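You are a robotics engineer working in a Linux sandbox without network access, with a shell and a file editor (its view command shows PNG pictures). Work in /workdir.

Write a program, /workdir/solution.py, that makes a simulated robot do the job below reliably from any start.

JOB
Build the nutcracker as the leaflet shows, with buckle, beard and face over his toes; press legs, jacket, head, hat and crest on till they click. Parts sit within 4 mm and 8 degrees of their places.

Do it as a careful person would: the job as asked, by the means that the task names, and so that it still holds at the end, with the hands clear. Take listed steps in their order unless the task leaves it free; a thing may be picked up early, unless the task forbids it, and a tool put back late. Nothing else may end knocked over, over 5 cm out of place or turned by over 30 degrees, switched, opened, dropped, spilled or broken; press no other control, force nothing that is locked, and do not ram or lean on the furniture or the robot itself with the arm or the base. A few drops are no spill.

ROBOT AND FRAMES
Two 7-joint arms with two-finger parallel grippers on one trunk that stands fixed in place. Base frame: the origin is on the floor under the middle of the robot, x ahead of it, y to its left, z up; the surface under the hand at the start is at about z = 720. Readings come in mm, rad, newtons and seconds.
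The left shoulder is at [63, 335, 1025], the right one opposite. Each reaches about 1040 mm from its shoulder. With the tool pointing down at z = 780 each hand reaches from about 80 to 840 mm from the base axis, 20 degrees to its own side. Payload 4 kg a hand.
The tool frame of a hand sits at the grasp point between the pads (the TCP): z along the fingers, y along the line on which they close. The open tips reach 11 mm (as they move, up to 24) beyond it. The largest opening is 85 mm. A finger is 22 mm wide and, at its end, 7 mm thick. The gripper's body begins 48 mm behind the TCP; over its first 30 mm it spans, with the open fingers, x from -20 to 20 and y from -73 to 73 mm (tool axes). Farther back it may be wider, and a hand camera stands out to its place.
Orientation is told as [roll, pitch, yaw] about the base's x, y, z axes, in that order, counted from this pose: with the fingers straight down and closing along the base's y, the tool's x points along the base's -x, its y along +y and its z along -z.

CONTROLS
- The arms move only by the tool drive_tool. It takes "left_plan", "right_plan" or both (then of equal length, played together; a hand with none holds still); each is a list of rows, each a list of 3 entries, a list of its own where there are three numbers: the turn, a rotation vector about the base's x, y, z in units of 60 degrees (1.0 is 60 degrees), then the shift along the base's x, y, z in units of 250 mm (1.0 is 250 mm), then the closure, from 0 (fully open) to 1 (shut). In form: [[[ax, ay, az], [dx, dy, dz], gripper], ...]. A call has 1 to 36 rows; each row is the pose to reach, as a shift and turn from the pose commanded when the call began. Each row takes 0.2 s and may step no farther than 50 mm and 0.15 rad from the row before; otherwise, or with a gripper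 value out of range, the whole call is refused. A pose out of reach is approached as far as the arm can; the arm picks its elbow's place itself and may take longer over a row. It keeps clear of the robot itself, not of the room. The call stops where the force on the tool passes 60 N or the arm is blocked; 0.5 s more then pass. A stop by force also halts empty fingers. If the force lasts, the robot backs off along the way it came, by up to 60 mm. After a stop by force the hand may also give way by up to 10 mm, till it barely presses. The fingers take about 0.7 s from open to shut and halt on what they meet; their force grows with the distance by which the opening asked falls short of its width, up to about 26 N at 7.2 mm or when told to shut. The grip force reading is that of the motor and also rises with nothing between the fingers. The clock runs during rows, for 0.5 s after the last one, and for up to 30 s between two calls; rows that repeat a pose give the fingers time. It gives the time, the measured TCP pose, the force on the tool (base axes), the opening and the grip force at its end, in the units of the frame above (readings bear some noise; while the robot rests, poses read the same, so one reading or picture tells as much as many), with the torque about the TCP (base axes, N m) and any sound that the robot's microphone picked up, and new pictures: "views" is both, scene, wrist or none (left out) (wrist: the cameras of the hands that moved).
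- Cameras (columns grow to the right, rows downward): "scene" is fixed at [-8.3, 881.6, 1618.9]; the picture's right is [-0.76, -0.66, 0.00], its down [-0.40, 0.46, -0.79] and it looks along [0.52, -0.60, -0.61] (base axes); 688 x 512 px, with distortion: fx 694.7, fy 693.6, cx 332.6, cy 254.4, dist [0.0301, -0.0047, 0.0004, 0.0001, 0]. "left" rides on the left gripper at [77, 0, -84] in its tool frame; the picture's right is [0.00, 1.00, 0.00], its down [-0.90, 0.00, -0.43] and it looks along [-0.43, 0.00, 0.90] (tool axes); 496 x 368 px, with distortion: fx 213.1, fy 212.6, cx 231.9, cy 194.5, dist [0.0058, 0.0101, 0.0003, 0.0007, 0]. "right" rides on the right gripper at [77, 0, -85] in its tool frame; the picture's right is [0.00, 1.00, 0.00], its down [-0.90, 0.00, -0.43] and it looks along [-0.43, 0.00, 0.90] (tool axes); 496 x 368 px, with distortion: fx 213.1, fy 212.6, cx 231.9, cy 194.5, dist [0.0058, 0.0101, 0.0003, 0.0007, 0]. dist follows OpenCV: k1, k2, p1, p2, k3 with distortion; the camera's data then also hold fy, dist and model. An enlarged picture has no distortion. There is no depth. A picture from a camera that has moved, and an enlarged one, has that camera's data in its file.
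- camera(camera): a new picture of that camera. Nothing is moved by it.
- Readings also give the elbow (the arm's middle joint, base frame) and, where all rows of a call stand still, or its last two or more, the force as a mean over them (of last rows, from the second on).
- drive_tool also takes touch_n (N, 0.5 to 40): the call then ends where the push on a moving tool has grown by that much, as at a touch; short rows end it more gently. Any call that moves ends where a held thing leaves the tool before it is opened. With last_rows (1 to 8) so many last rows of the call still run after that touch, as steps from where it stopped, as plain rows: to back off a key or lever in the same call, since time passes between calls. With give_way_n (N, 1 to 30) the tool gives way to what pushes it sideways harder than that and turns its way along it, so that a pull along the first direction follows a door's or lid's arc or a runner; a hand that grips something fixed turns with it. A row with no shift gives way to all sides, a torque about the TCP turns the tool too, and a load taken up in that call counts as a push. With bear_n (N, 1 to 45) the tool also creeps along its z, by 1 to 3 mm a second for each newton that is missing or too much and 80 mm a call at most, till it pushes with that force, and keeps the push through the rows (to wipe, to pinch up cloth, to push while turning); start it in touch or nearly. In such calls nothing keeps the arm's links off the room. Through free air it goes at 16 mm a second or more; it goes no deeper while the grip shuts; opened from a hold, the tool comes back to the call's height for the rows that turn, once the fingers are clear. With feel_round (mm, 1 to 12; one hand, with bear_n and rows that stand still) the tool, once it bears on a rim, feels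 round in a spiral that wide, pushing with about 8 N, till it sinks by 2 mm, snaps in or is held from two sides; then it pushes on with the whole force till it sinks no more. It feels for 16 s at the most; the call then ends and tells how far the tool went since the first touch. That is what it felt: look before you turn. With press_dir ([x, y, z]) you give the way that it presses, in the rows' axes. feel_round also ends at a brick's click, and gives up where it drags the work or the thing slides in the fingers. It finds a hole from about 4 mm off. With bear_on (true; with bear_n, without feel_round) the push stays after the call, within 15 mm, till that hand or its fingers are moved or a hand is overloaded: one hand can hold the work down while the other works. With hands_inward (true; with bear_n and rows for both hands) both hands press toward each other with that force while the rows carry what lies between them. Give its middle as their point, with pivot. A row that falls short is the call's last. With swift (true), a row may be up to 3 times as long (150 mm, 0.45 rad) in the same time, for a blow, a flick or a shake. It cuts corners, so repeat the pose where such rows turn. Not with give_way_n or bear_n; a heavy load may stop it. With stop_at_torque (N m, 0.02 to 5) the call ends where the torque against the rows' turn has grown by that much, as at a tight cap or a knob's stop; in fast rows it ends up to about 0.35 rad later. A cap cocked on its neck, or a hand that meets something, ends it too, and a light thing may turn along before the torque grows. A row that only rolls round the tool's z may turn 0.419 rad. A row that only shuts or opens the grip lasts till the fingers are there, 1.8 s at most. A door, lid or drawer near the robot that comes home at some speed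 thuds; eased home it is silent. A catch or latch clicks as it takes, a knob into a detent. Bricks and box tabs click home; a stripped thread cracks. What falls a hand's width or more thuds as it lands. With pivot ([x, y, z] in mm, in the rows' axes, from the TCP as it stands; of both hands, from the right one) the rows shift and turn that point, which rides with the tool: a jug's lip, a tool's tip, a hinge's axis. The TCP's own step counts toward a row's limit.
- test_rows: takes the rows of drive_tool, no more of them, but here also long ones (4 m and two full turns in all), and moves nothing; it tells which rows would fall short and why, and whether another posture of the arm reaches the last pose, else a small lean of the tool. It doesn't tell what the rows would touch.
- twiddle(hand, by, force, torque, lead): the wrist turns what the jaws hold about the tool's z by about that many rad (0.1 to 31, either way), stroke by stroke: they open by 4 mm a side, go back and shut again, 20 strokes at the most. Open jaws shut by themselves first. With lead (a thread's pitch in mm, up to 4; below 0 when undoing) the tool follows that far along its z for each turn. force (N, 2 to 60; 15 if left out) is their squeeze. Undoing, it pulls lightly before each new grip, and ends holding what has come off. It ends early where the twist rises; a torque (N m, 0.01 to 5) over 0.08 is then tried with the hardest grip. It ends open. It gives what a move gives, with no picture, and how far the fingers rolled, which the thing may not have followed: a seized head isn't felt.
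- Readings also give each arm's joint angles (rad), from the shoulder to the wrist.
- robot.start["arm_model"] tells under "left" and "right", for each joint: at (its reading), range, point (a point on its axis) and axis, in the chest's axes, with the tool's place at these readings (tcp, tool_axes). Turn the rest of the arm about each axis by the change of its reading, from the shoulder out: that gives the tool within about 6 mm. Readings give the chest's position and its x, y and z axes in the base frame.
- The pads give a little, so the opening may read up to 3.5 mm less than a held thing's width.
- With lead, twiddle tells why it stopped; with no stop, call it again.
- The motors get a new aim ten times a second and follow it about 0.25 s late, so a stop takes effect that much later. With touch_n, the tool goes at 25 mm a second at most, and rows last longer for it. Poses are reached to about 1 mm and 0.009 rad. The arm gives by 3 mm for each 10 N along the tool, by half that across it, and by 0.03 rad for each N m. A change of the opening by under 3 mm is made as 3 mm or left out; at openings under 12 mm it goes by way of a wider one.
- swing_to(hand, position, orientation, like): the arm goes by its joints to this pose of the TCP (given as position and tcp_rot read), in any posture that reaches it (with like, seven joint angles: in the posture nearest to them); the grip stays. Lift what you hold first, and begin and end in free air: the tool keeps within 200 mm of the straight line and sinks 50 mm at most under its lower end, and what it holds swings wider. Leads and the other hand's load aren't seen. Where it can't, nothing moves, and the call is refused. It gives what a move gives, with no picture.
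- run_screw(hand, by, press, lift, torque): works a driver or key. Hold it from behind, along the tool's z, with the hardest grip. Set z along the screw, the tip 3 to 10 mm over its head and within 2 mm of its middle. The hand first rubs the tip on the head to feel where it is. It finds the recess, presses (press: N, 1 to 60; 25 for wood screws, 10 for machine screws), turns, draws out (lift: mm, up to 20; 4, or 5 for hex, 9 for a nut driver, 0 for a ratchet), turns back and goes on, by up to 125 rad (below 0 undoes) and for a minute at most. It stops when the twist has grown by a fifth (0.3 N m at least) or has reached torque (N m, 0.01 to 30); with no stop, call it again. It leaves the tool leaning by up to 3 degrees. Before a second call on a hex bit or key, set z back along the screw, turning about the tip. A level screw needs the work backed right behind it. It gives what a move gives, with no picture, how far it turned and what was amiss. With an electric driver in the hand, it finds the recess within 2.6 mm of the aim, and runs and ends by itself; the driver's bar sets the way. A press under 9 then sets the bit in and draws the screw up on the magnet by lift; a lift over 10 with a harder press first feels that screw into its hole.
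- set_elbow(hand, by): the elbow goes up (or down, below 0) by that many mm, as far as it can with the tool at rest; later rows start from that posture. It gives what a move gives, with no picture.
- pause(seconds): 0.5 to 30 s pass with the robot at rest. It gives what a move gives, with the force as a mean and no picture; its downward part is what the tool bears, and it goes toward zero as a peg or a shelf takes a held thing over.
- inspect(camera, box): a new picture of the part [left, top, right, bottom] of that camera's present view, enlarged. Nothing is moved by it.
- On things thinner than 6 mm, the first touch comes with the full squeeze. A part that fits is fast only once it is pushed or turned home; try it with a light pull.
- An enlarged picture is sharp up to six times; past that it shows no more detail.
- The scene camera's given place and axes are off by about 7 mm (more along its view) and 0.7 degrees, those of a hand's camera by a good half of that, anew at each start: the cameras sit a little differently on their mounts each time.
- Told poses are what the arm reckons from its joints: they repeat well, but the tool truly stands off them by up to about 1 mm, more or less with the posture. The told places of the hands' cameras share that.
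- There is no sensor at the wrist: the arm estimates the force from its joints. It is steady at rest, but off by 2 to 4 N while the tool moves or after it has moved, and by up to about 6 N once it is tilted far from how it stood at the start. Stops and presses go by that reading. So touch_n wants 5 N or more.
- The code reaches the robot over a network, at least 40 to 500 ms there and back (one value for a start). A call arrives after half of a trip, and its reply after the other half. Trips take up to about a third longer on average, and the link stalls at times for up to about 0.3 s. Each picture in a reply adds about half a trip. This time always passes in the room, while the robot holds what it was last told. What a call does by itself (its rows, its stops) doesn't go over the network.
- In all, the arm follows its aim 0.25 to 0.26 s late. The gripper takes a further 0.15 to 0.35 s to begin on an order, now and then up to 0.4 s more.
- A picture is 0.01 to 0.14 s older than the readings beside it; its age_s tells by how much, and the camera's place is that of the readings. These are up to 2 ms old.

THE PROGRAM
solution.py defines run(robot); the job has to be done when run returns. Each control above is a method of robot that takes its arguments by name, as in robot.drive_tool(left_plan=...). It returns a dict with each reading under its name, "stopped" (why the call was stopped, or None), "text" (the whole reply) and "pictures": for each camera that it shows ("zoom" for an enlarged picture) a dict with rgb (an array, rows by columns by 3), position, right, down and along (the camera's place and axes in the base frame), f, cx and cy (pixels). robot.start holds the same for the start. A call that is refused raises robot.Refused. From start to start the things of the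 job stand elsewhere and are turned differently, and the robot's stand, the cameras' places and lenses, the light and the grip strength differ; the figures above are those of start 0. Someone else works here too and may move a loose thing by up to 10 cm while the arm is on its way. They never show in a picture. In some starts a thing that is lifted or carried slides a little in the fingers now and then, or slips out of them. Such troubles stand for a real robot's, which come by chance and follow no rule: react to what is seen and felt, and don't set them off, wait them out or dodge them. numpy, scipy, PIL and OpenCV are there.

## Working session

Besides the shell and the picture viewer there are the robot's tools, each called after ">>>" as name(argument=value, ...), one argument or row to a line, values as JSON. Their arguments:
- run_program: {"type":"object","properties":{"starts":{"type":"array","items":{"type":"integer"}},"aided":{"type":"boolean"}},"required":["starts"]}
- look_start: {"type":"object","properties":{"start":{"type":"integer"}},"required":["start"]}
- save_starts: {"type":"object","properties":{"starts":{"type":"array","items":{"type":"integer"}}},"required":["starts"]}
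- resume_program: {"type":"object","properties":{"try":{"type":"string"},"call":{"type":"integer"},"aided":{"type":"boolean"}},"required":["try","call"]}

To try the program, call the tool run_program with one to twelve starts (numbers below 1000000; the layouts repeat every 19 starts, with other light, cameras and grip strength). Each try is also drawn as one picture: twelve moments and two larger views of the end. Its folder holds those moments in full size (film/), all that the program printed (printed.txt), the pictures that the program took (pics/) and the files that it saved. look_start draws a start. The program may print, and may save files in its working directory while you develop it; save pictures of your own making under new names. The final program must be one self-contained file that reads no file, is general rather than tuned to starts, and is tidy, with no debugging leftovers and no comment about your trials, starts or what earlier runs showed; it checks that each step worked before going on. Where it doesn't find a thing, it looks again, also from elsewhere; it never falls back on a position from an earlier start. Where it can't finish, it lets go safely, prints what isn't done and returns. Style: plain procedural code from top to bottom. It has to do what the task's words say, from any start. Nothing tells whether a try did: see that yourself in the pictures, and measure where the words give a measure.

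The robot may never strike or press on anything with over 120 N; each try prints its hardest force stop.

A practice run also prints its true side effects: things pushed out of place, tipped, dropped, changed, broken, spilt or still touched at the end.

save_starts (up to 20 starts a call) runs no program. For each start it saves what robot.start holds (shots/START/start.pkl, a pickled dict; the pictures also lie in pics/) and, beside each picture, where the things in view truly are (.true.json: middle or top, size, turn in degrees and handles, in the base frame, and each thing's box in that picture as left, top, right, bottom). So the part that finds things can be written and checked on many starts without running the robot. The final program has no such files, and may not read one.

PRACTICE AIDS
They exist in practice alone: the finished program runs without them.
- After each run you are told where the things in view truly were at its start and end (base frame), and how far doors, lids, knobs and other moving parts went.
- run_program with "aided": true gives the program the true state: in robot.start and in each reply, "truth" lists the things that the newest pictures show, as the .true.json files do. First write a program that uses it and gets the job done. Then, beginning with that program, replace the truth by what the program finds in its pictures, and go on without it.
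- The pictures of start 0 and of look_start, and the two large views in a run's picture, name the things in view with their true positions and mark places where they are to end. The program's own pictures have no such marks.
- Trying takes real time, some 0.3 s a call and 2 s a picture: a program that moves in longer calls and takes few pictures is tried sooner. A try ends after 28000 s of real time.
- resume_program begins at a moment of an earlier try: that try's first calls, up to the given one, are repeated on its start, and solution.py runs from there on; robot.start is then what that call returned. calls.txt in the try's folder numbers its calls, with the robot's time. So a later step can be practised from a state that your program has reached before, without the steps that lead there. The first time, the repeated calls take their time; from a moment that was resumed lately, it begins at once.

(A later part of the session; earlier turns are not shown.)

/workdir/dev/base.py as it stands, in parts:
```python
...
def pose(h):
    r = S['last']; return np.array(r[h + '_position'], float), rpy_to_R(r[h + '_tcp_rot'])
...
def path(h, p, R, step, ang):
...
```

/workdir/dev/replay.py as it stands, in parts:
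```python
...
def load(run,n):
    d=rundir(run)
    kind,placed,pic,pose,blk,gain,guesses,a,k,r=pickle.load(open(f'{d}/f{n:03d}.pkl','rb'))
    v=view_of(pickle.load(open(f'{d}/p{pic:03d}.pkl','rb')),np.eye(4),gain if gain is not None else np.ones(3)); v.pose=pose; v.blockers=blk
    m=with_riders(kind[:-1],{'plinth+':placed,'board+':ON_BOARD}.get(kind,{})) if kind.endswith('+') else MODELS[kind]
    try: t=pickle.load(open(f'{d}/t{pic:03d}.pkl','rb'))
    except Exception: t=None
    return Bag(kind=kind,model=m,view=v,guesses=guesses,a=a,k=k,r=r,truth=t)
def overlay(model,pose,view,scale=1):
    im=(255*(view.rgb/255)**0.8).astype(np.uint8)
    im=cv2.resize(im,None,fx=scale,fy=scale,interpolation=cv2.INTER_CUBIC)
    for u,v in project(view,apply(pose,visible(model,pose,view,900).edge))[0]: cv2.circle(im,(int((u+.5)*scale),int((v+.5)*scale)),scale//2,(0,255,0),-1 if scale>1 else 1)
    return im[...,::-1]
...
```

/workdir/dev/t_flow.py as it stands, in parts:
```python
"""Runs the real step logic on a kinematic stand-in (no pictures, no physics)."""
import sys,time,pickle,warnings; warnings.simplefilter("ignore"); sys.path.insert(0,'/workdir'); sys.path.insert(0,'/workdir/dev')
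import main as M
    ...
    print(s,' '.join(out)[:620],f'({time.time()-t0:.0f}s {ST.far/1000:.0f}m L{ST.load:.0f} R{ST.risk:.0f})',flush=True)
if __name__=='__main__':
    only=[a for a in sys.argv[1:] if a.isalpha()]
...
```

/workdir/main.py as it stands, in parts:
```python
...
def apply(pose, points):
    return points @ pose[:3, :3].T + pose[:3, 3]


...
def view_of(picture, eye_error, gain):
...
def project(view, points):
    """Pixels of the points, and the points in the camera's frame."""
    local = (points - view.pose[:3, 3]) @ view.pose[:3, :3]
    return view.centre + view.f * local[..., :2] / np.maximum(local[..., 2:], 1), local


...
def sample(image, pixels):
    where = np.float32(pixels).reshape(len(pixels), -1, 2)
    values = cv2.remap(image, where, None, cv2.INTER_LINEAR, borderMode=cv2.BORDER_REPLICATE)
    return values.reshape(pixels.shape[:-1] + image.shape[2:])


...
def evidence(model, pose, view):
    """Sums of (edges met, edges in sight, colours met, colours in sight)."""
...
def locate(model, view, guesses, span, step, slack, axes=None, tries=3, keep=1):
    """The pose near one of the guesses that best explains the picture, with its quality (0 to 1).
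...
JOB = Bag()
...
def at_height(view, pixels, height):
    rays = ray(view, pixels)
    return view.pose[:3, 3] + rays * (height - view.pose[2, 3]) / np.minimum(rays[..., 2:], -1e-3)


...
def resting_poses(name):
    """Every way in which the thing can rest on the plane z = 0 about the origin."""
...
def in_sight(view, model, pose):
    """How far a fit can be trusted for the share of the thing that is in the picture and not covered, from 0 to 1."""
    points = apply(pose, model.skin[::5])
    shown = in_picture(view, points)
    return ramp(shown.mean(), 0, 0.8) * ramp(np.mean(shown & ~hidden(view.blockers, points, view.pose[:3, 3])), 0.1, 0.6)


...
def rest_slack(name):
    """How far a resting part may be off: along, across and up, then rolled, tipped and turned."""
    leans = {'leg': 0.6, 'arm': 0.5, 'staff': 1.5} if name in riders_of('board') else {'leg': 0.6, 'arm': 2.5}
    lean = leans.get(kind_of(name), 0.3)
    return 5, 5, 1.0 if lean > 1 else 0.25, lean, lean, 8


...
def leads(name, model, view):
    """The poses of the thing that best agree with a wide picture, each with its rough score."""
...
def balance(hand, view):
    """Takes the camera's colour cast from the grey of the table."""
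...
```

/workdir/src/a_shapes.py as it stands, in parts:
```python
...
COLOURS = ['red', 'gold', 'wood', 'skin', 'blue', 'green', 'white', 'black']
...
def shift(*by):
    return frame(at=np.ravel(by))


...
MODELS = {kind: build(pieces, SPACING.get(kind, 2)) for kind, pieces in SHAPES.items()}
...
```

View /tmp/s498.png

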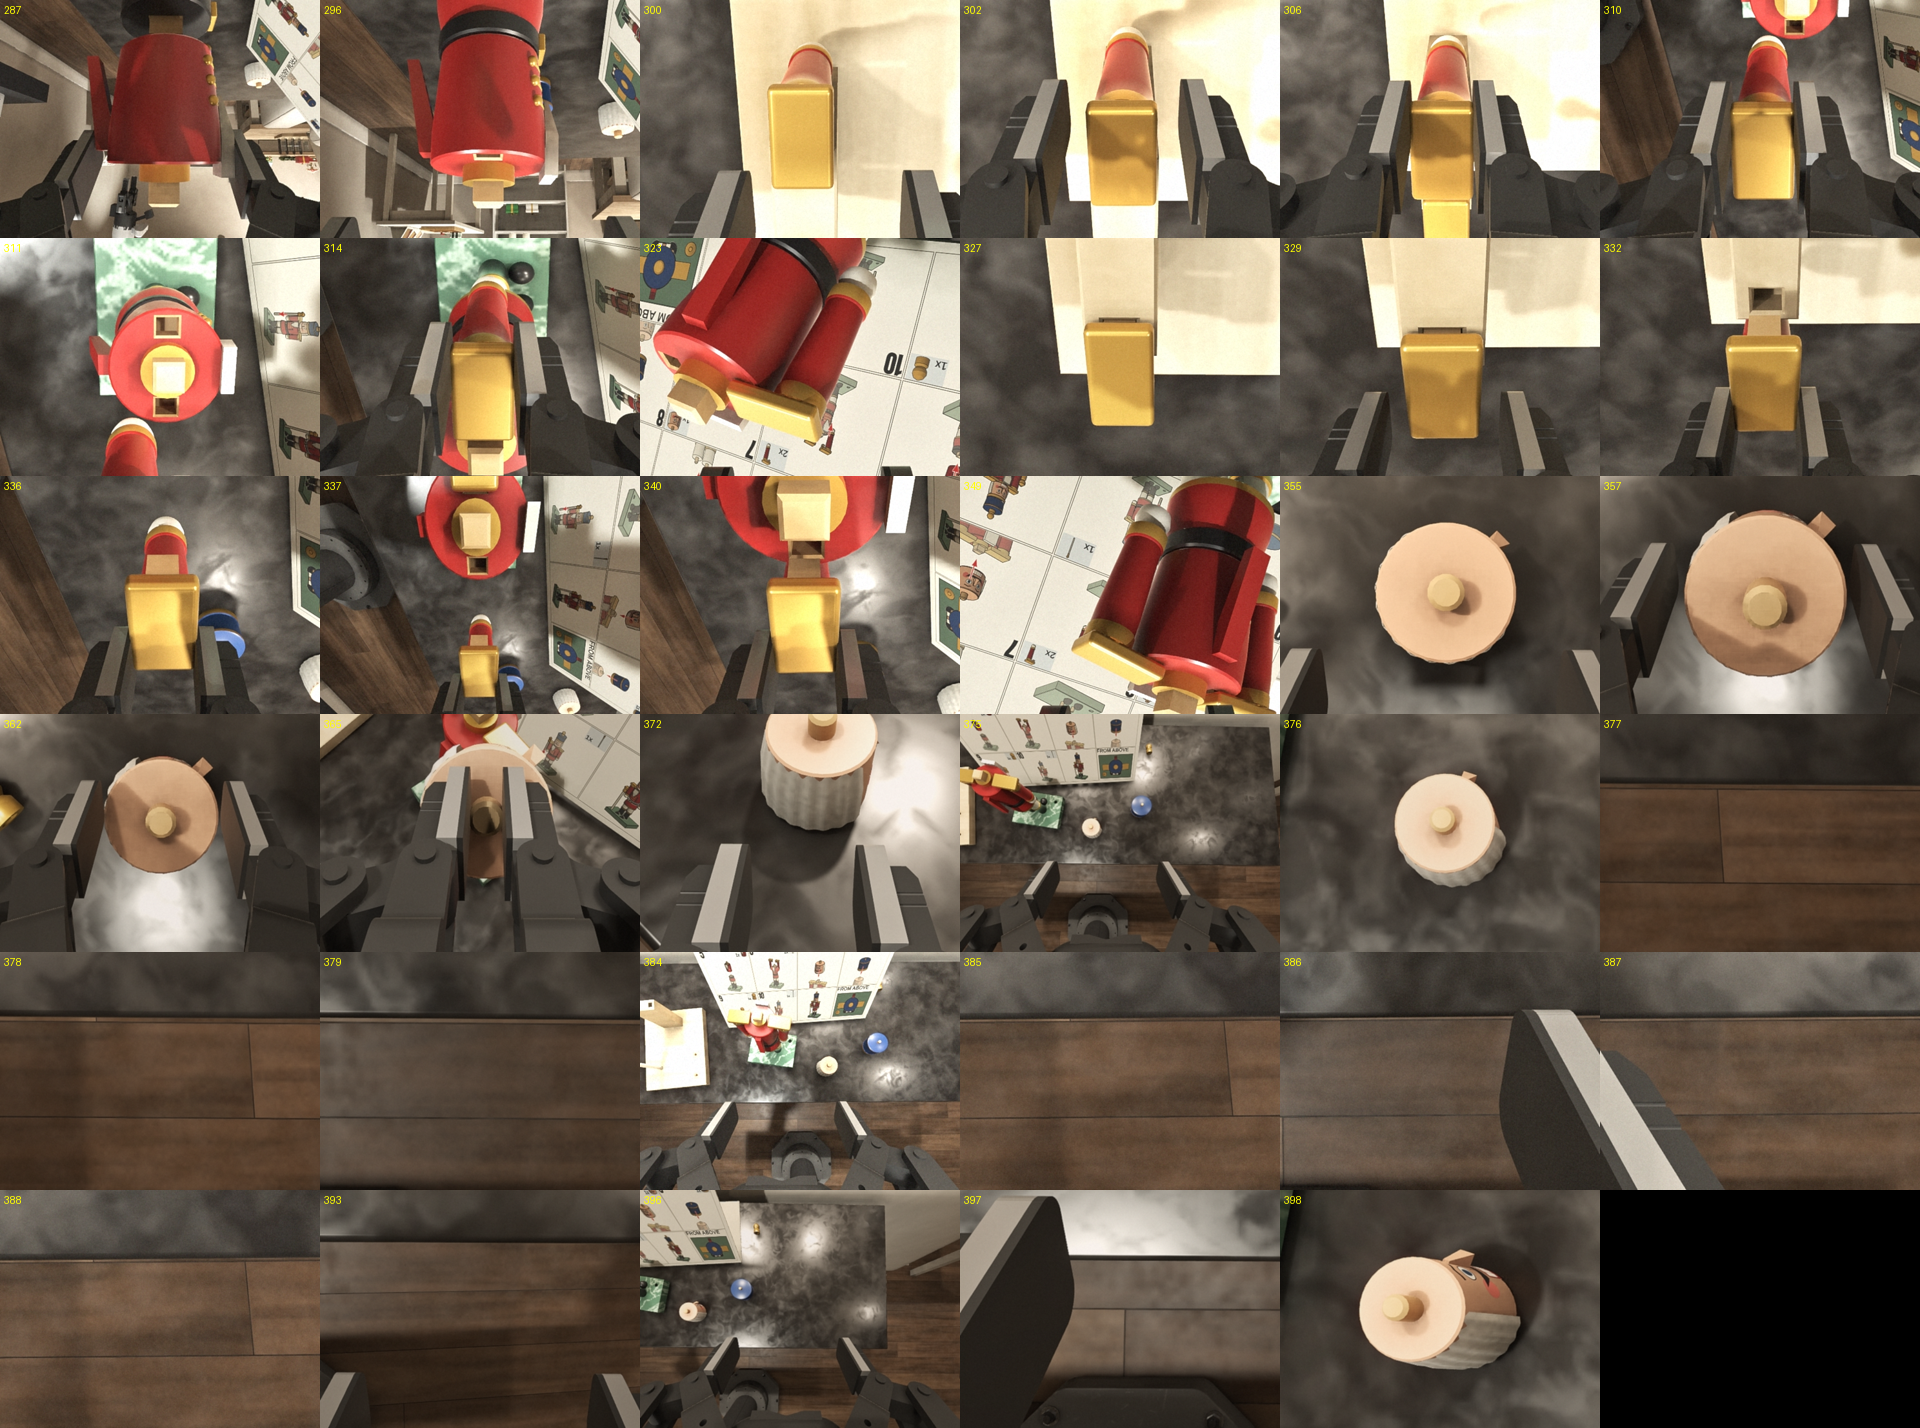

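```bash
cd /workdir; cat src/b_vision.py; cat dev/wrap.py | head -80; cat dev/replay.py | head -40
```

```text
def merged(members):
    """One model from several, given as (model, pose) pairs."""
    whole = Bag(solids=[solid for model, pose in members for solid in moved_solids(model.solids, pose)])
    for key in ('edge', 'skin', 'corners'):
        setattr(whole, key, np.vstack([apply(pose, getattr(model, key)) for model, pose in members]))
    for key in ('along', 'left', 'right', 'normal'):
        setattr(whole, key, np.vstack([getattr(model, key) @ pose[:3, :3].T for model, pose in members]))
    for key in ('sharp', 'colour'):
        setattr(whole, key, np.concatenate([getattr(model, key) for model, _ in members]))
    whole.middle = (whole.corners.min(0) + whole.corners.max(0)) / 2
    return whole


def moved_solids(solids, pose):
    turned_normals = [planes[:, :3] @ pose[:3, :3].T for planes in solids]
    return [np.c_[normals, planes[:, 3] + normals @ pose[:3, 3]] for normals, planes in zip(turned_normals, solids)]


def firm_pieces(kind):
    """The pieces that bear on things; the head's hair gives."""
    return SHAPES[kind][kind == 'head':]


def lying(kind, roll):
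    """The poses in which a part can lie along x on the plane z = 0, rolled by so many degrees; the most level first."""
    model, corners = MODELS[kind], np.vstack([rings.reshape(-1, 3) for _, rings in firm_pieces(kind)])
    pitches = np.arange(-20, 80, 0.5)
    poses = [turn('y', 90 + pitch) @ turn('z', roll) for pitch in pitches]
    heights = np.array([-apply(pose, corners - model.skin.mean(0))[:, 2].min() for pose in poses])
    steady = [i for i in np.flatnonzero(heights == minimum_filter(heights, 25)) if 0 < i < len(poses) - 1]
    return [shift(*-apply(poses[i], model.middle * UP)[:2], -apply(poses[i], corners)[:, 2].min()) @ poses[i]
            for i in sorted(steady, key=lambda i: abs(pitches[i]))]


# ---------------------------------------------------------------- fitting shapes to pictures

def likeness(rgb):
    """How well each pixel agrees with each of the COLOURS, from 0 to 1."""
    hue, sat, val = cv2.split(cv2.cvtColor(np.float32(rgb / 255), cv2.COLOR_RGB2HSV))
    hue = (hue + 60) % 360 - 60

    def band(a, b, c, d):
        return ramp(hue, a, b) * ramp(hue, d, c)

    return np.float32(np.dstack([
        band(-35, -15, 10, 20) * ramp(sat, 0.15, 0.35),
        band(22, 32, 56, 72) * ramp(sat, 0.15, 0.42) * ramp(val, 0.08, 0.2),
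        band(12, 25, 55, 80) * ramp(sat, 0.06, 0.16) * ramp(val, 0.15, 0.35),
        band(2, 12, 40, 60) * ramp(sat + 0.1 * ramp(val, 0.7, 0.95), 0.12, 0.22)
        * ramp(sat, 0.72, 0.55) * ramp(val, 0.1, 0.35),
        band(190, 210, 240, 265) * ramp(sat, 0.13, 0.3),
        band(75, 115, 175, 200) * ramp(sat, 0.04, 0.12),
        ramp(sat, 0.4, 0.2) * ramp(val, 0.1, 0.42),
        ramp(sat * val, 0.17, 0.07) * (1 - 0.5 * ramp(val, 0.35, 0.7))]))


def view_of(picture, eye_error, gain):
    axes = Rot.from_matrix(np.c_[picture['right'], picture['down'], picture['along']]).as_matrix()
    told = frame(axes, picture['position'])
    rgb = cv2.GaussianBlur(np.float32(picture['rgb']), (0, 0), 0.8)
    return Bag(told=told, pose=told @ eye_error, f=picture['f'], centre=np.array([picture['cx'], picture['cy']]),
               size=np.array(rgb.shape[1::-1]), rgb=rgb, tone=12 * np.sqrt(rgb + 6),
               like=likeness(rgb / gain), blockers=[])


def project(view, points):
    """Pixels of the points, and the points in the camera's frame."""
    local = (points - view.pose[:3, 3]) @ view.pose[:3, :3]
    return view.centre + view.f * local[..., :2] / np.maximum(local[..., 2:], 1), local


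def in_picture(view, points):
    pixels, local = project(view, points)
    return (pixels > 3).all(-1) & (pixels < view.size - 4).all(-1) & (local[..., 2] > 20)


def sample(image, pixels):
    where = np.float32(pixels).reshape(len(pixels), -1, 2)
    values = cv2.remap(image, where, None, cv2.INTER_LINEAR, borderMode=cv2.BORDER_REPLICATE)
    return values.reshape(pixels.shape[:-1] + image.shape[2:])


def visible(model, pose, view, most, whole=False):
    """The edge points and skin points that the camera sees; with whole, also those outside its picture or covered."""
    eye = apply(inverse(pose), view.pose[:3, 3])
    rays = unit(eye - model.edge)
    left, right = np.sum(rays * model.left, 1), np.sum(rays * model.right, 1)
    edges = np.flatnonzero((left * right < 0) | (model.sharp & (left > 0) & (right > 0)))
    edges = edges[::1 + len(model.edge) // (4 * most)]
    skin = np.arange(0, len(model.skin), 1 + len(model.skin) // (2 * most))
    facing = np.sum(unit(eye - model.skin[skin]) * model.normal[skin], 1)
    skin, facing = skin[facing > 0.2], facing[facing > 0.2]
    points = np.vstack([model.edge[edges], model.skin[skin]])
    world = apply(pose, points)
    seen = np.ones(len(points), bool) if whole else in_picture(view, world)
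    seen[seen] = ~hidden(model.solids, points[seen], eye)
    if not whole:
        seen[seen] = ~hidden(view.blockers, world[seen], view.pose[:3, 3])
    on_edge, on_skin = seen[:len(edges)], seen[len(edges):]
    edges, skin = edges[on_edge], skin[on_skin]
    share = np.bincount(model.colour, minlength=len(COLOURS))[model.colour[skin]] / len(model.colour)
    return Bag(edge=model.edge[edges], along=model.along[edges], length=norm(np.cross(rays[edges], model.along[edges])),
               skin=model.skin[skin], colour=model.colour[skin], area=facing[on_skin] * np.minimum(share ** -0.5, 4))


def edge_normals(view, seen, pose):
    pixels, local = project(view, apply(pose, seen.edge))
    tangent = unit(project(view, apply(pose, seen.edge + 0.1 * seen.along))[0] - pixels)
    return pixels, local, tangent, np.c_[-tangent[:, 1], tangent[:, 0]]


def match_edges(view, seen, pose, reach):
    """For each edge point: how many pixels off the nearest clear edge lies, how clear it is, and how the point
    moves across it per mm along the base's axes."""
    pixels, local, tangent, normal = edge_normals(view, seen, pose)
    steps = np.arange(-np.ceil(reach) - 2, np.ceil(reach) + 2.1)
    strips = (pixels[:, None, None] + normal[:, None, None] * steps[:, None, None]
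              + tangent[:, None, None] * np.array([[-2], [0], [2]]))
    profile = sample(view.tone, strips).mean(2)
    slope = norm(profile[:, 2:] - profile[:, :-2]) / 2
    before, peak, after = slope[:, :-2], slope[:, 1:-1], slope[:, 2:]
    worth = ((peak >= before) & (peak > after)) * peak / (peak + 4) * np.exp(-(steps[2:-2] / reach) ** 2)
    best = np.arange(len(worth)), worth.argmax(1)
    before, peak, after = before[best], peak[best], after[best]
    offset = steps[2:-2][best[1]] + np.clip(0.5 * (after - before) / np.maximum(2 * peak - before - after, 1e-6), -1, 1)
    rate = view.f / local[:, 2:] * np.c_[normal, -np.sum(normal * local[:, :2], 1) / local[:, 2]]
    return offset, ramp(peak, 1, 4.5) * (worth[best] > 0), rate @ view.pose[:3, :3].T


def pixel_size(view, point):
    return project(view, point)[1][2] / view.f


def refine(model, start, view, axes, slack, reach):
    """Pulls the model's edges onto the picture's. Slack tells how far it may shift along and turn about the axes."""
    pose, hub = start, model.middle * UP
    mm = pixel_size(view, apply(pose, hub))
    to_axes = np.kron(np.eye(2), axes.T)
    stiffness = to_axes.T @ np.diag(1 / np.r_[slack[:3], np.radians(slack[3:])] ** 2) @ to_axes
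    for count, span in enumerate(np.geomspace(max(reach / mm, 2), max(0.7 / mm, 1.8), 8)):
        if count % 3 == 0:
            seen = visible(model, pose, view, 700)
        if len(seen.edge) < 12:
            break
        offset, clear, rate = match_edges(view, seen, pose, span)
        centre = apply(pose, hub)
        jacobian = np.c_[rate, np.cross(apply(pose, seen.edge) - centre, rate)]
        weight = clear * seen.length / (1 + (offset / (0.4 * span)) ** 2)
        weight *= 60 / len(weight) / max(0.25 / mm, 0.4) ** 2
        drift = np.r_[apply(start, hub) - centre, rotvec(start[:3, :3] @ pose[:3, :3].T)]
        step = np.linalg.solve(jacobian.T @ (jacobian * weight[:, None]) + stiffness,
                               jacobian.T @ (weight * offset) + stiffness @ drift)
        pose = frame(spin(step[3:]), centre + step[:3]) @ shift(-centre) @ pose
    return pose


def evidence(model, pose, view):
    """Sums of (edges met, edges in sight, colours met, colours in sight)."""
    seen, sums = visible(model, pose, view, 1500), np.array([0, 1, 0, 1.0])
    if len(seen.edge) >= 12:
        near = max(0.6 / pixel_size(view, apply(pose, model.middle)), 1.2)
        offset, clear, _ = match_edges(view, seen, pose, near)
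        sums[:2] = seen.length @ (clear * ramp(np.abs(offset), 1.6 * near, 0.6 * near)), seen.length.sum()
    if len(seen.skin) >= 12:
        pixels = project(view, apply(pose, seen.skin))[0]
        like = np.c_[sample(view.like[..., :4], pixels), sample(view.like[..., 4:], pixels)]
        sums[2:] = seen.area @ like[np.arange(len(like)), seen.colour], seen.area.sum()
    return sums


def ranking(sums, chance=0.3, colours=1):
    """Scores rows of evidence against each other, so that explaining more of the picture than by chance counts."""
    return ((sums[:, 0] - chance * sums[:, 1]) / sums[:, 1].max()
            + colours * (sums[:, 2] - 0.35 * sums[:, 3]) / sums[:, 3].max())


def coarse_maps(view, shrink):
    """Small pictures: edge strength in 8 directions, then likeness to each colour, inside a neutral border."""
    size = tuple(np.maximum(view.size * shrink, 8).astype(int).tolist())
    small = cv2.resize(view.tone, size, interpolation=cv2.INTER_AREA)
    gx, gy = cv2.Sobel(small, -1, 1, 0) / 8, cv2.Sobel(small, -1, 0, 1) / 8
    xx, xy, yy = (gx * gx).sum(2), (gx * gy).sum(2), (gy * gy).sum(2)
    strength, angle = ramp(np.sqrt(xx + yy), 1.5, 12) ** 0.7, np.arctan2(2 * xy, xx - yy)
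    maps = [np.float32(strength * np.cos(angle - k * np.pi / 4).clip(0) ** 2) for k in range(8)]
    maps = [cv2.GaussianBlur(cv2.dilate(layer, np.ones((2, 2))), (0, 0), 0.7) for layer in maps]
    maps += [cv2.resize(like, size, interpolation=cv2.INTER_AREA) for like in cv2.split(view.like)]
    return np.pad(np.array(maps), ((0, 0), (1, 1), (1, 1)), constant_values=0.3), np.array(size)


def best_shifts(model, view, guesses, span, step, axes=None):
    """Slides each guess along the axes; gives its best pose and a rough score for each, the most promising first."""
    counts = [np.arange(-(reach // step), reach // step + 1) * step for reach in span]
    offsets = np.stack(np.meshgrid(*counts), -1).reshape(-1, 3) @ (np.eye(3) if axes is None else axes).T
    maps, size = coarse_maps(view, min(1, pixel_size(view, apply(guesses[0], model.middle)) / (0.6 * step)))
    slides = np.float32(offsets @ view.pose[:3, :3])
    poses, sums = [], []
    for guess in guesses:
        seen = visible(model, guess, view, 220, whole=True)
        normal = edge_normals(view, seen, guess)[3]
        layer = np.r_[np.round(np.arctan2(normal[:, 1], normal[:, 0]) * 8 / np.pi).astype(int) % 8, 8 + seen.colour]
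        local = np.float32(project(view, apply(guess, np.vstack([seen.edge, seen.skin])))[1])
        scale = np.float32(view.f) / np.maximum(local[:, 2, None] + slides[:, 2], 1)
        u, v = [np.clip(((local[:, k, None] + slides[:, k]) * scale + np.float32(view.centre[k] + 0.5))
                        * np.float32(size[k] / view.size[k]) + 1, 0, size[k] + 1).astype(int) for k in (0, 1)]
        values = maps[layer[:, None], v, u]
        edges, colours = seen.length @ values[:len(normal)], seen.area @ values[len(normal):]
        best = np.argmax(edges / (seen.length.sum() + 1) + colours / (seen.area.sum() + 1))
        poses.append(shift(offsets[best]) @ guess)
        sums.append([edges[best], seen.length.sum(), colours[best], seen.area.sum()])
    sums = np.array(sums) + 1e-6
    return [(poses[i], sums[i, 0] / sums[i, 1] + sums[i, 2] / sums[i, 3]) for i in np.argsort(-ranking(sums))]


def locate(model, view, guesses, span, step, slack, axes=None, tries=3, keep=1):
    """The pose near one of the guesses that best explains the picture, with its quality (0 to 1).

    Span tells how far to search along each of the axes. With no axes the thing rests on a level top: then x runs
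    along a lying thing, which is free to roll about it. So many first guesses as keep tells are also tried in place.
    """
    starts = []
    for pose, _ in best_shifts(model, view, guesses, span, step, axes):
        if len(starts) < tries and all(apart(pose, other)[1] > 3 * tries for other in starts):
            starts.append(pose)
    fits = []
    for pose in guesses[:keep] + starts:
        own_axes, own_slack = axes, np.array(slack, float)
        if axes is None:
            own_axes = turn('z', np.degrees(np.arctan2(pose[1, 2], pose[0, 2])))[:3, :3]
            own_slack[3] = 20 if abs(pose[2, 2]) < 0.7 else slack[3]
        fits.append(refine(model, pose, view, own_axes, own_slack, 1.5 * step))
    sums = np.array([evidence(model, pose, view) for pose in fits])
    best = (ranking(sums) + 0.02 * (np.arange(len(fits)) == 0)).argmax()
    edges, colours = sums[best, 0] / sums[best, 1], sums[best, 2] / sums[best, 3]
    return Bag(pose=fits[best], quality=edges ** 0.6 * max(colours, ramp(edges, 0.7, 1)) ** 0.4)


# ================= development only: logging =================
import pickle as _pk, time as _tm, os as _os, sys as _sys
np.set_printoptions(precision=1, suppress=True, linewidth=200)
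_N = Bag(call=0, pic=0, fit=0, depth=0, t0=_tm.process_time())
def _d(T):
    if T[2, 2] > 0.7: r = Rot.from_matrix(T[:3, :3]).as_euler('xyz', degrees=True)
    else: r = Rot.from_matrix(T[:3, :3]).as_euler('ZYZ', degrees=True)
    return f"{T[:3, 3]}{'' if T[2, 2] > 0.7 else 'zyz'}{r}"
def _log(*a): print(f"[{_N.call} t{JOB.reply.get('time', 0):.0f} c{_tm.process_time() - _N.t0:.0f}]" + ' ' * _N.depth, *a, flush=True)
class _Rec:
    def __init__(self, robot): self.r = robot; self.start = robot.start; self.Refused = robot.Refused
    def __getattr__(self, k):
        def call(**kw):
            _N.call += 1
            try: r = getattr(self.r, k)(**kw)
            except self.Refused as e:
                _log('REFUSED', k, e); raise
            if k == 'inspect':
                _N.pic += 1
                _pk.dump(r['pictures']['zoom'], open(f'p{_N.pic:03d}.pkl', 'wb'))
                _N.truth = r.get('truth')
                if _N.truth is not None: _pk.dump(r['truth'], open(f't{_N.pic:03d}.pkl', 'wb'))
            elif k == 'test_rows':
                if 'every row is in reach' not in r['text']: _log('test:', r['text'][:260].replace('\n', ' / '))
            else:
                h = kw.get('hand') or ('right' if 'right_plan' in kw else 'left')
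                ex = [l for l in r['text'].split('\n') if l and not l.startswith(('left_', 'right_', 'chest', 'time', 'left joints', 'right joints', 'truth'))]
                o = {a: b for a, b in kw.items() if 'plan' not in a and a not in ('press_dir', 'swift')}
                _log('.', k[:5], h[0], len(kw.get(h + '_plan', [])), o or '', np.array(r[h + '_position']), 'F', np.array(r[h + '_force']), 'gap', r[h + '_finger_gap'], 'j', np.array(r[h + '_joint angles']), ex or '')
            return r
        return call
def _trace(name, show):
    f = globals()[name]
    def g(*a, **k):
        if show is None: _log('>', name, *[x.name if hasattr(x, 'side') else x for x in a if isinstance(x, (str, bool, int, float)) or hasattr(x, 'side')])
        _N.depth += 1
        try: r = f(*a, **k)
        finally: _N.depth -= 1
        if show is not None: _log('=', name, show(r, *a, **k))
        elif r is not None: _log('<', name, getattr(r, 'name', r))
        return r
    globals()[name] = g
def _overlay(model, pose, view):
    im = (255 * (view.rgb / 255) ** 0.8).astype(np.uint8)
    for u, v in project(view, apply(pose, visible(model, pose, view, 900).edge))[0]: cv2.circle(im, (int(u + .5), int(v + .5)), 0, (0, 255, 0), 1)
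    return im
_WORD = dict(leaflet='leaflet', board='board', plinth='plinth', leg='leg', skirt='skirt', belt='belt', jacket='jacket', arm='arm', head='head', hat='tall hat', crest='crest', staff='staff')
def _err(kind, pose):
    kind = kind.rstrip('+')
    if not getattr(_N, 'truth', None) or kind not in _WORD: return ''
    c = apply(pose, MODELS[kind].middle)
    ts = [t for t in _N.truth if t['name'].endswith(_WORD[kind])]
    if not ts: return 'ERR unseen'
    t = min(ts, key=lambda t: norm(c - t['centre']))
    yaw = (np.degrees(np.arctan2(pose[1, 0], pose[0, 0])) - t['yaw'] + 180) % 360 - 180
    step = ALIKE.get(kind, 360); yaw = (yaw + step / 2) % step - step / 2
    return f"ERR {c - t['centre']} yaw {yaw:.0f} tilt {np.degrees(np.arccos(pose[2, 2].clip(-1, 1))):.0f}/{t['tilt']}"
def _show_locate(r, model, view, guesses, *a, **k):
    _N.fit += 1; e = evidence(model, r.pose, view)
    kind = getattr(model, 'tag', None) or next((n for n, m in MODELS.items() if m is model), 'figure')
    im = _overlay(model, r.pose, view); cv2.putText(im, f'{_N.fit} p{_N.pic} {kind} {r.quality:.2f}', (4, 18), 0, 0.6, (255, 255, 0), 2)
    cv2.imwrite(f'f{_N.fit:03d}.jpg', im[..., ::-1])
    _pk.dump((kind, dict(JOB.placed), _N.pic, view.pose, view.blockers, view.gain if hasattr(view, 'gain') else None, guesses, a, k, r), open(f'f{_N.fit:03d}.pkl', 'wb'))
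    return f'f{_N.fit} p{_N.pic} {kind} q{r.quality:.2f} e{e[0] / e[1]:.2f} c{e[2] / e[3]:.2f} n{len(guesses)} {_d(r.pose)} {_err(kind, r.pose)}'
_with_riders = with_riders
def with_riders(name, riders):
    m = _with_riders(name, riders); m.tag = name + '+'; return m
_view_of = view_of
def view_of(picture, eye_error, gain):
    v = _view_of(picture, eye_error, gain); v.gain = gain; return v
_trace('locate', _show_locate)
_trace('solve_eye', lambda r, hand, shots, marks: f"{len(shots)} res {r:.2f} eye {hand.eye_error[:3, 3]} {np.degrees(rotvec(hand.eye_error[:3, :3])).round(2).tolist()} plinth {_d(JOB.poses['plinth'])}")
_trace('plan', lambda r, name, goals, holder=None: r and f"{name} {r.hand.name} w{r.width:.1f} lean{r.lean} tilt {np.degrees(np.arccos(-(r.start@r.grip)[2, 2].clip(-1, 1))):.0f} at {(r.start@r.grip)[:3, 3]} goal {r.goal} end {_d(r.end)}")
_trace('look_at_load', lambda r, hand, lean=0: f"{r} hold {_d(DOWN @ hand.hold)}")
_trace('look_at_tip', lambda r, hand, e: f'p{_N.pic} {r} exp {e} d {r - e}')
_trace('measure_figure', lambda r, *a: r is not None and _d(r))
_trace('look_at_place', lambda r, *a: r and f'{_d(r.pose)} high {r.high:.1f} right {r.right}')
_trace('travel', lambda r, hand, goal, *a, **k: f"{r} {hand.name}")
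import pickle,sys,glob,numpy as np
sys.path.insert(0,'/workdir')
import main as M
from main import *
np.set_printoptions(precision=1,suppress=True,linewidth=200)
def rundir(r): a,b=r.split('_'); return f'/workdir/runs/{int(a):03d}_start{b}'
def load(run,n):
    d=rundir(run)
    kind,placed,pic,pose,blk,gain,guesses,a,k,r=pickle.load(open(f'{d}/f{n:03d}.pkl','rb'))
    v=view_of(pickle.load(open(f'{d}/p{pic:03d}.pkl','rb')),np.eye(4),gain if gain is not None else np.ones(3)); v.pose=pose; v.blockers=blk
    m=with_riders(kind[:-1],{'plinth+':placed,'board+':ON_BOARD}.get(kind,{})) if kind.endswith('+') else MODELS[kind]
    try: t=pickle.load(open(f'{d}/t{pic:03d}.pkl','rb'))
    except Exception: t=None
    return Bag(kind=kind,model=m,view=v,guesses=guesses,a=a,k=k,r=r,truth=t)
def overlay(model,pose,view,scale=1):
    im=(255*(view.rgb/255)**0.8).astype(np.uint8)
    im=cv2.resize(im,None,fx=scale,fy=scale,interpolation=cv2.INTER_CUBIC)
    for u,v in project(view,apply(pose,visible(model,pose,view,900).edge))[0]: cv2.circle(im,(int((u+.5)*scale),int((v+.5)*scale)),scale//2,(0,255,0),-1 if scale>1 else 1)
    return im[...,::-1]
def ev(f,p):
    e=evidence(f.model,p,f.view); return f'e{e[0]/e[1]:.2f} c{e[2]/e[3]:.2f} n{e[1]:.0f}'
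```

```bash
cd /workdir; cat > dev/t_498.py <<'E'
import sys,glob,json; sys.path.insert(0,'/workdir'); sys.path.insert(0,'/workdir/dev')
from replay import *
from PIL import Image
def pic(run,call):
    d=f'/workdir/runs/{run}'
    fs=sorted(glob.glob(d+'/pics/*_zoom.png')); calls=[l.split() for l in open(d+'/calls.txt')]
    ins=[int(c[0]) for c in calls if c[3]=='inspect']
    f=fs[ins.index(call)]; j=json.load(open(f[:-3]+'json')); j['rgb']=np.array(Image.open(f).convert('RGB'))
    return j
vars(JOB).update(table=720.0,poses={},placed={},shunned=[],fallen={'head'})
def gain_of(j):
    h=Bag(); v=view_of(j,np.eye(4),np.ones(3)); balance(h,v); return h.gain
if __name__=='__main__':
    R='062_start498'
    gR=gain_of(pic(R,375)); gL=gain_of(pic(R,384)); print(gR,gL)
    ims=[]
    for call,g,px in ((372,gR,(280,60)),(376,gR,(262,185)),(398,gR,(255,180))):
        j=pic(R,call); v=view_of(j,np.eye(4),g)
        print(call,j['position'],j['along'],j['f'], j['rgb'][px[1]-20,px[0]-30])
        c=at_height(v,np.array(px,float),720+27)
        under=shift(c[0],c[1],720)
        gs=[under@r for r in resting_poses('head')]
        fit=locate(MODELS['head'],v,gs,(12,12,0),1+MODELS['head'].radius/40,np.maximum(rest_slack('head'),6*np.eye(6)[2]),tries=6)
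        e=evidence(MODELS['head'],fit.pose,v)
        print(c,fit.quality,e[0]/e[1],e[2]/e[3],fit.pose[:3,3],fit.pose[2,2], in_sight(v,MODELS['head'],fit.pose))
        ims.append(np.vstack([overlay(MODELS['head'],fit.pose,v),cv2.cvtColor(np.uint8(255*v.like[...,COLOURS.index('skin')]),cv2.COLOR_GRAY2BGR),cv2.cvtColor(np.uint8(255*v.like[...,6]),cv2.COLOR_GRAY2BGR)]))
    for call,g in ((375,gR),(384,gL),(396,gR)):
        j=pic(R,call); v=view_of(j,np.eye(4),g)
        print(call,j['position'],[(p[:3,3],round(s,2)) for p,s in leads('head',MODELS['head'],v)])
    print(COLOURS)
    cv2.imwrite('/tmp/o.png',np.hstack(ims))
E
python3 dev/t_498.py; grep -n "'head'" src/a_shapes.py; sed -n '/def head/,/^$/p' src/a_shapes.py
```

```text
[1.1 1.  0.9] [1.1 1.  0.9]
372 [512.4, -117.9, 933.1] [0.4234, 0.3614, -0.8307] 809.3 [235 200 165]
[626.4 -24.7 747. ] 0.8578132767427238 0.928516946481696 0.6933926779930726 [625.7 -24.8 721.9] 0.9999705130385544 1.0
376 [563.7, -79.1, 1136.7] [0.0838, -0.0002, -0.9965] 1225.0 [232 202 158]
[626.6 -24.7 747. ] 0.46802286874330595 0.31871675853146814 0.8328376229959188 [632.   -2.8 764.8] -0.295486131695016 1.0
398 [603.3, -300.0, 1137.0] [0.0459, -0.003, -0.999] 1266.2 [233 193 155]
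[633.1 -27.9 747. ] 0.776095231924341 0.8667869923081551 0.6575351291825358 [630.5 -26.4 725.3] 0.9999828450654051 1.0
375 [563.6, -79.1, 1136.8] [(array([809.4, 338.1, 743.6]), np.float64(1.0)), (array([814.1, 215.4, 743.6]), np.float64(1.07)), (array([776.8, 299.9, 743.6]), np.float64(1.07)), (array([920.5,  30.8, 720. ]), np.float64(1.17)), (array([ 915.6, -189.7,  751.7]), np.float64(1.21)), (array([920.9,  35.8, 754.9]), np.float64(1.21))]
384 [563.4, 80.0, 1136.0] [(array([747.7, 404.4, 720. ]), np.float64(1.3)), (array([915.7,   0.7, 720. ]), np.float64(1.12)), (array([ 525.1, -359.1,  743.6]), np.float64(1.23)), (array([ 525.1, -316.7,  743.6]), np.float64(1.34)), (array([796.2, 170.5, 744.8]), np.float64(1.42)), (array([501. , 318.8, 720. ]), np.float64(1.13))]
396 [603.3, -300.0, 1137.3] [(array([620.8,  -6.7, 751.7]), np.float64(1.38)), (array([ 847.1, -164.7,  742.4]), np.float64(1.26)), (array([957.9, 116.8, 742.4]), np.float64(1.25)), (array([915.4,  84.3, 751.7]), np.float64(1.23)), (array([783.6, -16. , 742.4]), np.float64(1.21)), (array([ 856.6, -105.2,  751.7]), np.float64(1.12))]
['red', 'gold', 'wood', 'skin', 'blue', 'green', 'white', 'black']
129:    'head': [turned('white', (27.2, 2), (27.2, 21), (24.2, 40.7), sides=20, arc=(-15, 195)),
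212:FACE = build(SHAPES['head'][2:3] + SHAPES['head'][5:], 1)       # the nose and the paint
213:FACE.solids = MODELS['head'].solids
```

View /tmp/o.png

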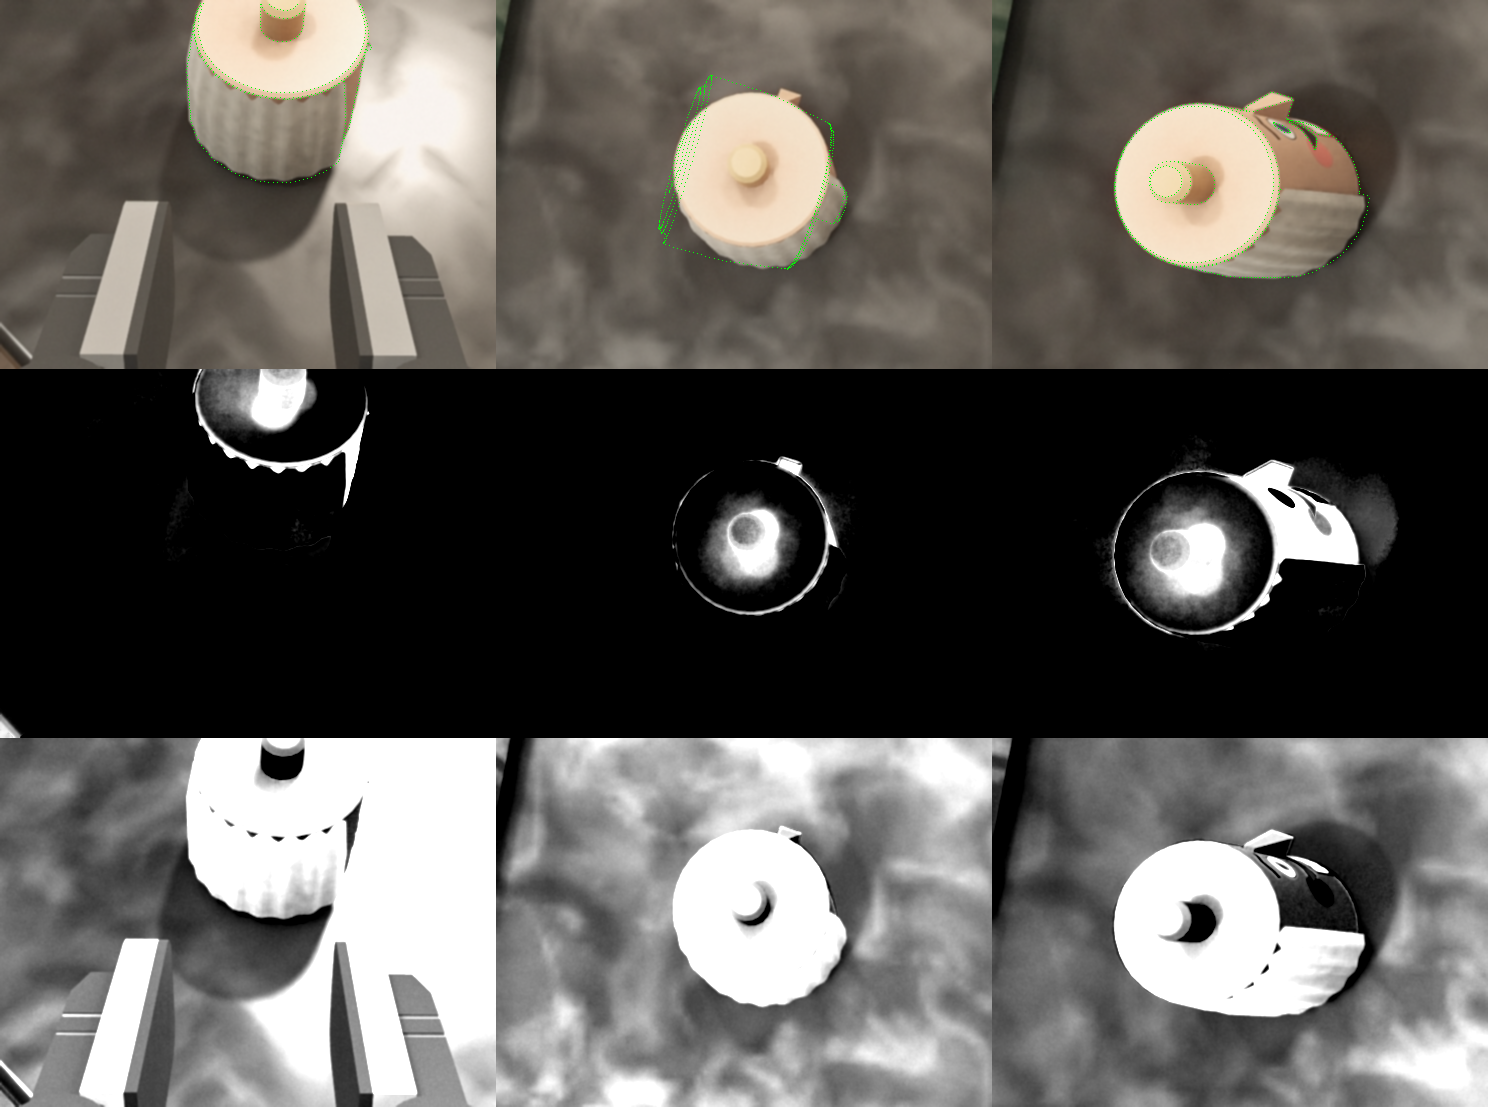

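```bash
cd /workdir; nproc; ls -d runs/0[45][0-9]_* runs/06[01]_* | wc -l; cat > dev/t_skin.py <<'E'
import sys,glob,json,os; sys.path.insert(0,'/workdir'); sys.path.insert(0,'/workdir/dev')
from replay import *
from multiprocessing import Pool
def job(d):
    out=[]
    for f in sorted(glob.glob(d+'/f*.pkl')):
        try: kind,placed,pic,pose,blk,gain,guesses,a,k,r=pickle.load(open(f,'rb'))
        except Exception as e: return out
        if kind!='head+' or gain is None: continue
        out.append((d,int(f[-7:-4]),pic,r.quality,r.pose,gain,pose))
    return out
if __name__=='__main__':
    import __main__; __main__.Bag=Bag
    ds=sorted(glob.glob('/workdir/runs/0[3-6]*_*'))
    res=sum(map(job,ds),[])
    pickle.dump(res,open('/tmp/headfits.pkl','wb'))
    rows=[]
    for d,n,pic,q,P,gain,cam in res:
        if q<0.62 or P[2,2]<0.9: continue
        v=view_of(pickle.load(open(f'{d}/p{pic:03d}.pkl','rb')),np.eye(4),gain); v.pose=cam
        pts=np.array([[18*np.cos(a),18*np.sin(a),42] for a in np.arange(12)*np.pi/6])
        px=project(v,apply(P,pts))[0]
        rgb=np.median(sample(v.rgb,px),0); lk=sample(v.like[...,:4],px)[:,3].mean()
        h,s,val=cv2.cvtColor(np.float32((rgb/gain/255)[None,None]),cv2.COLOR_RGB2HSV)[0,0]
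        rows.append((lk,d[-12:],n,rgb.round().tolist(),gain.round(2).tolist(),round(float(h)),round(float(s),2),round(float(val),2),round(q,2)))
    rows.sort()
    print(len(res),len(rows),np.percentile([r[0] for r in rows],[5,10,25,50,75]).round(2).tolist())
    for r in rows[:25]+rows[25::12]: print(round(float(r[0]),2),*r[1:])
E
time python3 dev/t_skin.py
```

```text
2
117
319 156 [0.07, 0.26, 0.6, 0.96, 1.0]
0.0 034_start119 18 [235.0, 222.0, 203.0] [1.059999942779541, 1.0, 0.9399999976158142] 49 0.02 0.87 0.77
0.0 044_start309 21 [185.0, 169.0, 148.0] [1.0700000524520874, 1.0099999904632568, 0.9200000166893005] 27 0.07 0.68 0.75
0.0 052_start423 21 [255.0, 249.0, 225.0] [1.0399999618530273, 1.0099999904632568, 0.949999988079071] 76 0.05 0.97 0.78
0.0 052_start423 22 [255.0, 248.0, 213.0] [1.1100000143051147, 0.9900000095367432, 0.8899999856948853] 153 0.08 0.98 0.74
0.0 059_start465 21 [255.0, 238.0, 205.0] [1.100000023841858, 1.0, 0.8999999761581421] 101 0.04 0.94 0.63
0.0 061_start427 18 [255.0, 241.0, 215.0] [1.0700000524520874, 0.9900000095367432, 0.9300000071525574] 88 0.04 0.95 0.68
0.01 054_start427 18 [255.0, 240.0, 214.0] [1.0700000524520874, 0.9900000095367432, 0.9300000071525574] 84 0.04 0.95 0.78
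0.03 036_start209 25 [230.0, 214.0, 193.0] [1.059999942779541, 1.0099999904632568, 0.9300000071525574] 32 0.04 0.85 0.75
0.09 034_start125 29 [255.0, 240.0, 212.0] [1.059999942779541, 1.0099999904632568, 0.9300000071525574] 51 0.05 0.94 0.8
0.11 048_start404 19 [252.0, 248.0, 234.0] [1.0099999904632568, 1.0099999904632568, 0.9800000190734863] 50 0.03 0.97 0.81
0.11 048_start410 22 [255.0, 231.0, 203.0] [1.090000033378601, 1.0, 0.9100000262260437] 44 0.05 0.92 0.69
0.14 044_start314 18 [255.0, 242.0, 214.0] [1.0399999618530273, 1.0, 0.9599999785423279] 54 0.09 0.96 0.7
0.17 038_start300 27 [255.0, 243.0, 209.0] [1.0700000524520874, 1.0, 0.9200000166893005] 79 0.06 0.95 0.66
0.19 048_start403 19 [255.0, 236.0, 213.0] [1.059999942779541, 1.0, 0.9399999976158142] 45 0.05 0.94 0.79
0.2 036_start201 19 [255.0, 249.0, 219.0] [1.0199999809265137, 1.0099999904632568, 0.9599999785423279] 55 0.09 0.98 0.73
0.25 038_start301 19 [254.0, 242.0, 209.0] [1.0499999523162842, 1.0099999904632568, 0.9399999976158142] 53 0.08 0.95 0.75
0.27 048_start409 18 [254.0, 233.0, 205.0] [1.0700000524520874, 1.0, 0.9300000071525574] 45 0.07 0.93 0.67
0.28 044_start309 22 [254.0, 217.0, 185.0] [1.1200000047683716, 1.0, 0.8799999952316284] 27 0.07 0.89 0.8
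0.3 059_start472 21 [246.0, 224.0, 206.0] [1.059999942779541, 0.9900000095367432, 0.949999988079071] 31 0.07 0.91 0.83
0.31 059_start472 22 [236.0, 204.0, 178.0] [1.100000023841858, 0.9900000095367432, 0.9100000262260437] 34 0.09 0.84 0.75
0.31 048_start408 18 [255.0, 241.0, 211.0] [1.0499999523162842, 1.0099999904632568, 0.9300000071525574] 45 0.06 0.95 0.78
0.32 035_start119 18 [253.0, 243.0, 227.0] [1.0199999809265137, 1.0, 0.9700000286102295] 36 0.05 0.97 0.82
0.33 061_start427 19 [193.0, 163.0, 139.0] [1.090000033378601, 0.9900000095367432, 0.9100000262260437] 30 0.14 0.69 0.79
0.33 038_start306 32 [254.0, 232.0, 207.0] [1.0700000524520874, 0.9900000095367432, 0.9399999976158142] 47 0.07 0.93 0.77
0.34 059_start468 18 [241.0, 222.0, 197.0] [1.059999942779541, 1.0099999904632568, 0.9300000071525574] 32 0.06 0.89 0.8
0.35 052_start415 18 [255.0, 242.0, 214.0] [1.0399999618530273, 1.0099999904632568, 0.9399999976158142] 45 0.07 0.96 0.84
0.59 052_start416 18 [227.0, 208.0, 190.0] [1.0299999713897705, 1.0, 0.9700000286102295] 29 0.11 0.87 0.82
0.75 056_start449 18 [255.0, 238.0, 213.0] [1.0299999713897705, 0.9900000095367432, 0.9700000286102295] 44 0.11 0.97 0.85
0.88 /031_start16 20 [212.0, 177.0, 146.0] [1.0800000429153442, 1.0, 0.9100000262260437] 30 0.18 0.77 0.86
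0.95 061_start453 24 [255.0, 205.0, 156.0] [1.100000023841858, 1.0499999523162842, 0.8399999737739563] 12 0.2 0.91 0.84
0.99 048_start411 18 [227.0, 207.0, 188.0] [1.0099999904632568, 1.0, 0.9900000095367432] 29 0.15 0.88 0.89
1.0 034_start129 20 [254.0, 221.0, 191.0] [1.0499999523162842, 1.0, 0.9399999976158142] 28 0.16 0.95 0.87
1.0 044_start311 25 [209.0, 168.0, 138.0] [1.059999942779541, 0.9900000095367432, 0.949999988079071] 27 0.27 0.78 0.92
1.0 052_start422 19 [220.0, 173.0, 141.0] [1.100000023841858, 0.9900000095367432, 0.9100000262260437] 27 0.23 0.79 0.87
1.0 056_start442 18 [246.0, 214.0, 185.0] [1.059999942779541, 1.0, 0.9300000071525574] 27 0.14 0.91 0.93
1.0 059_start466 19 [238.0, 215.0, 189.0] [1.0099999904632568, 1.0099999904632568, 0.9800000190734863] 28 0.19 0.93 0.92
real	0m20.721s
user	0m5.045s
sys	0m1.289s
```

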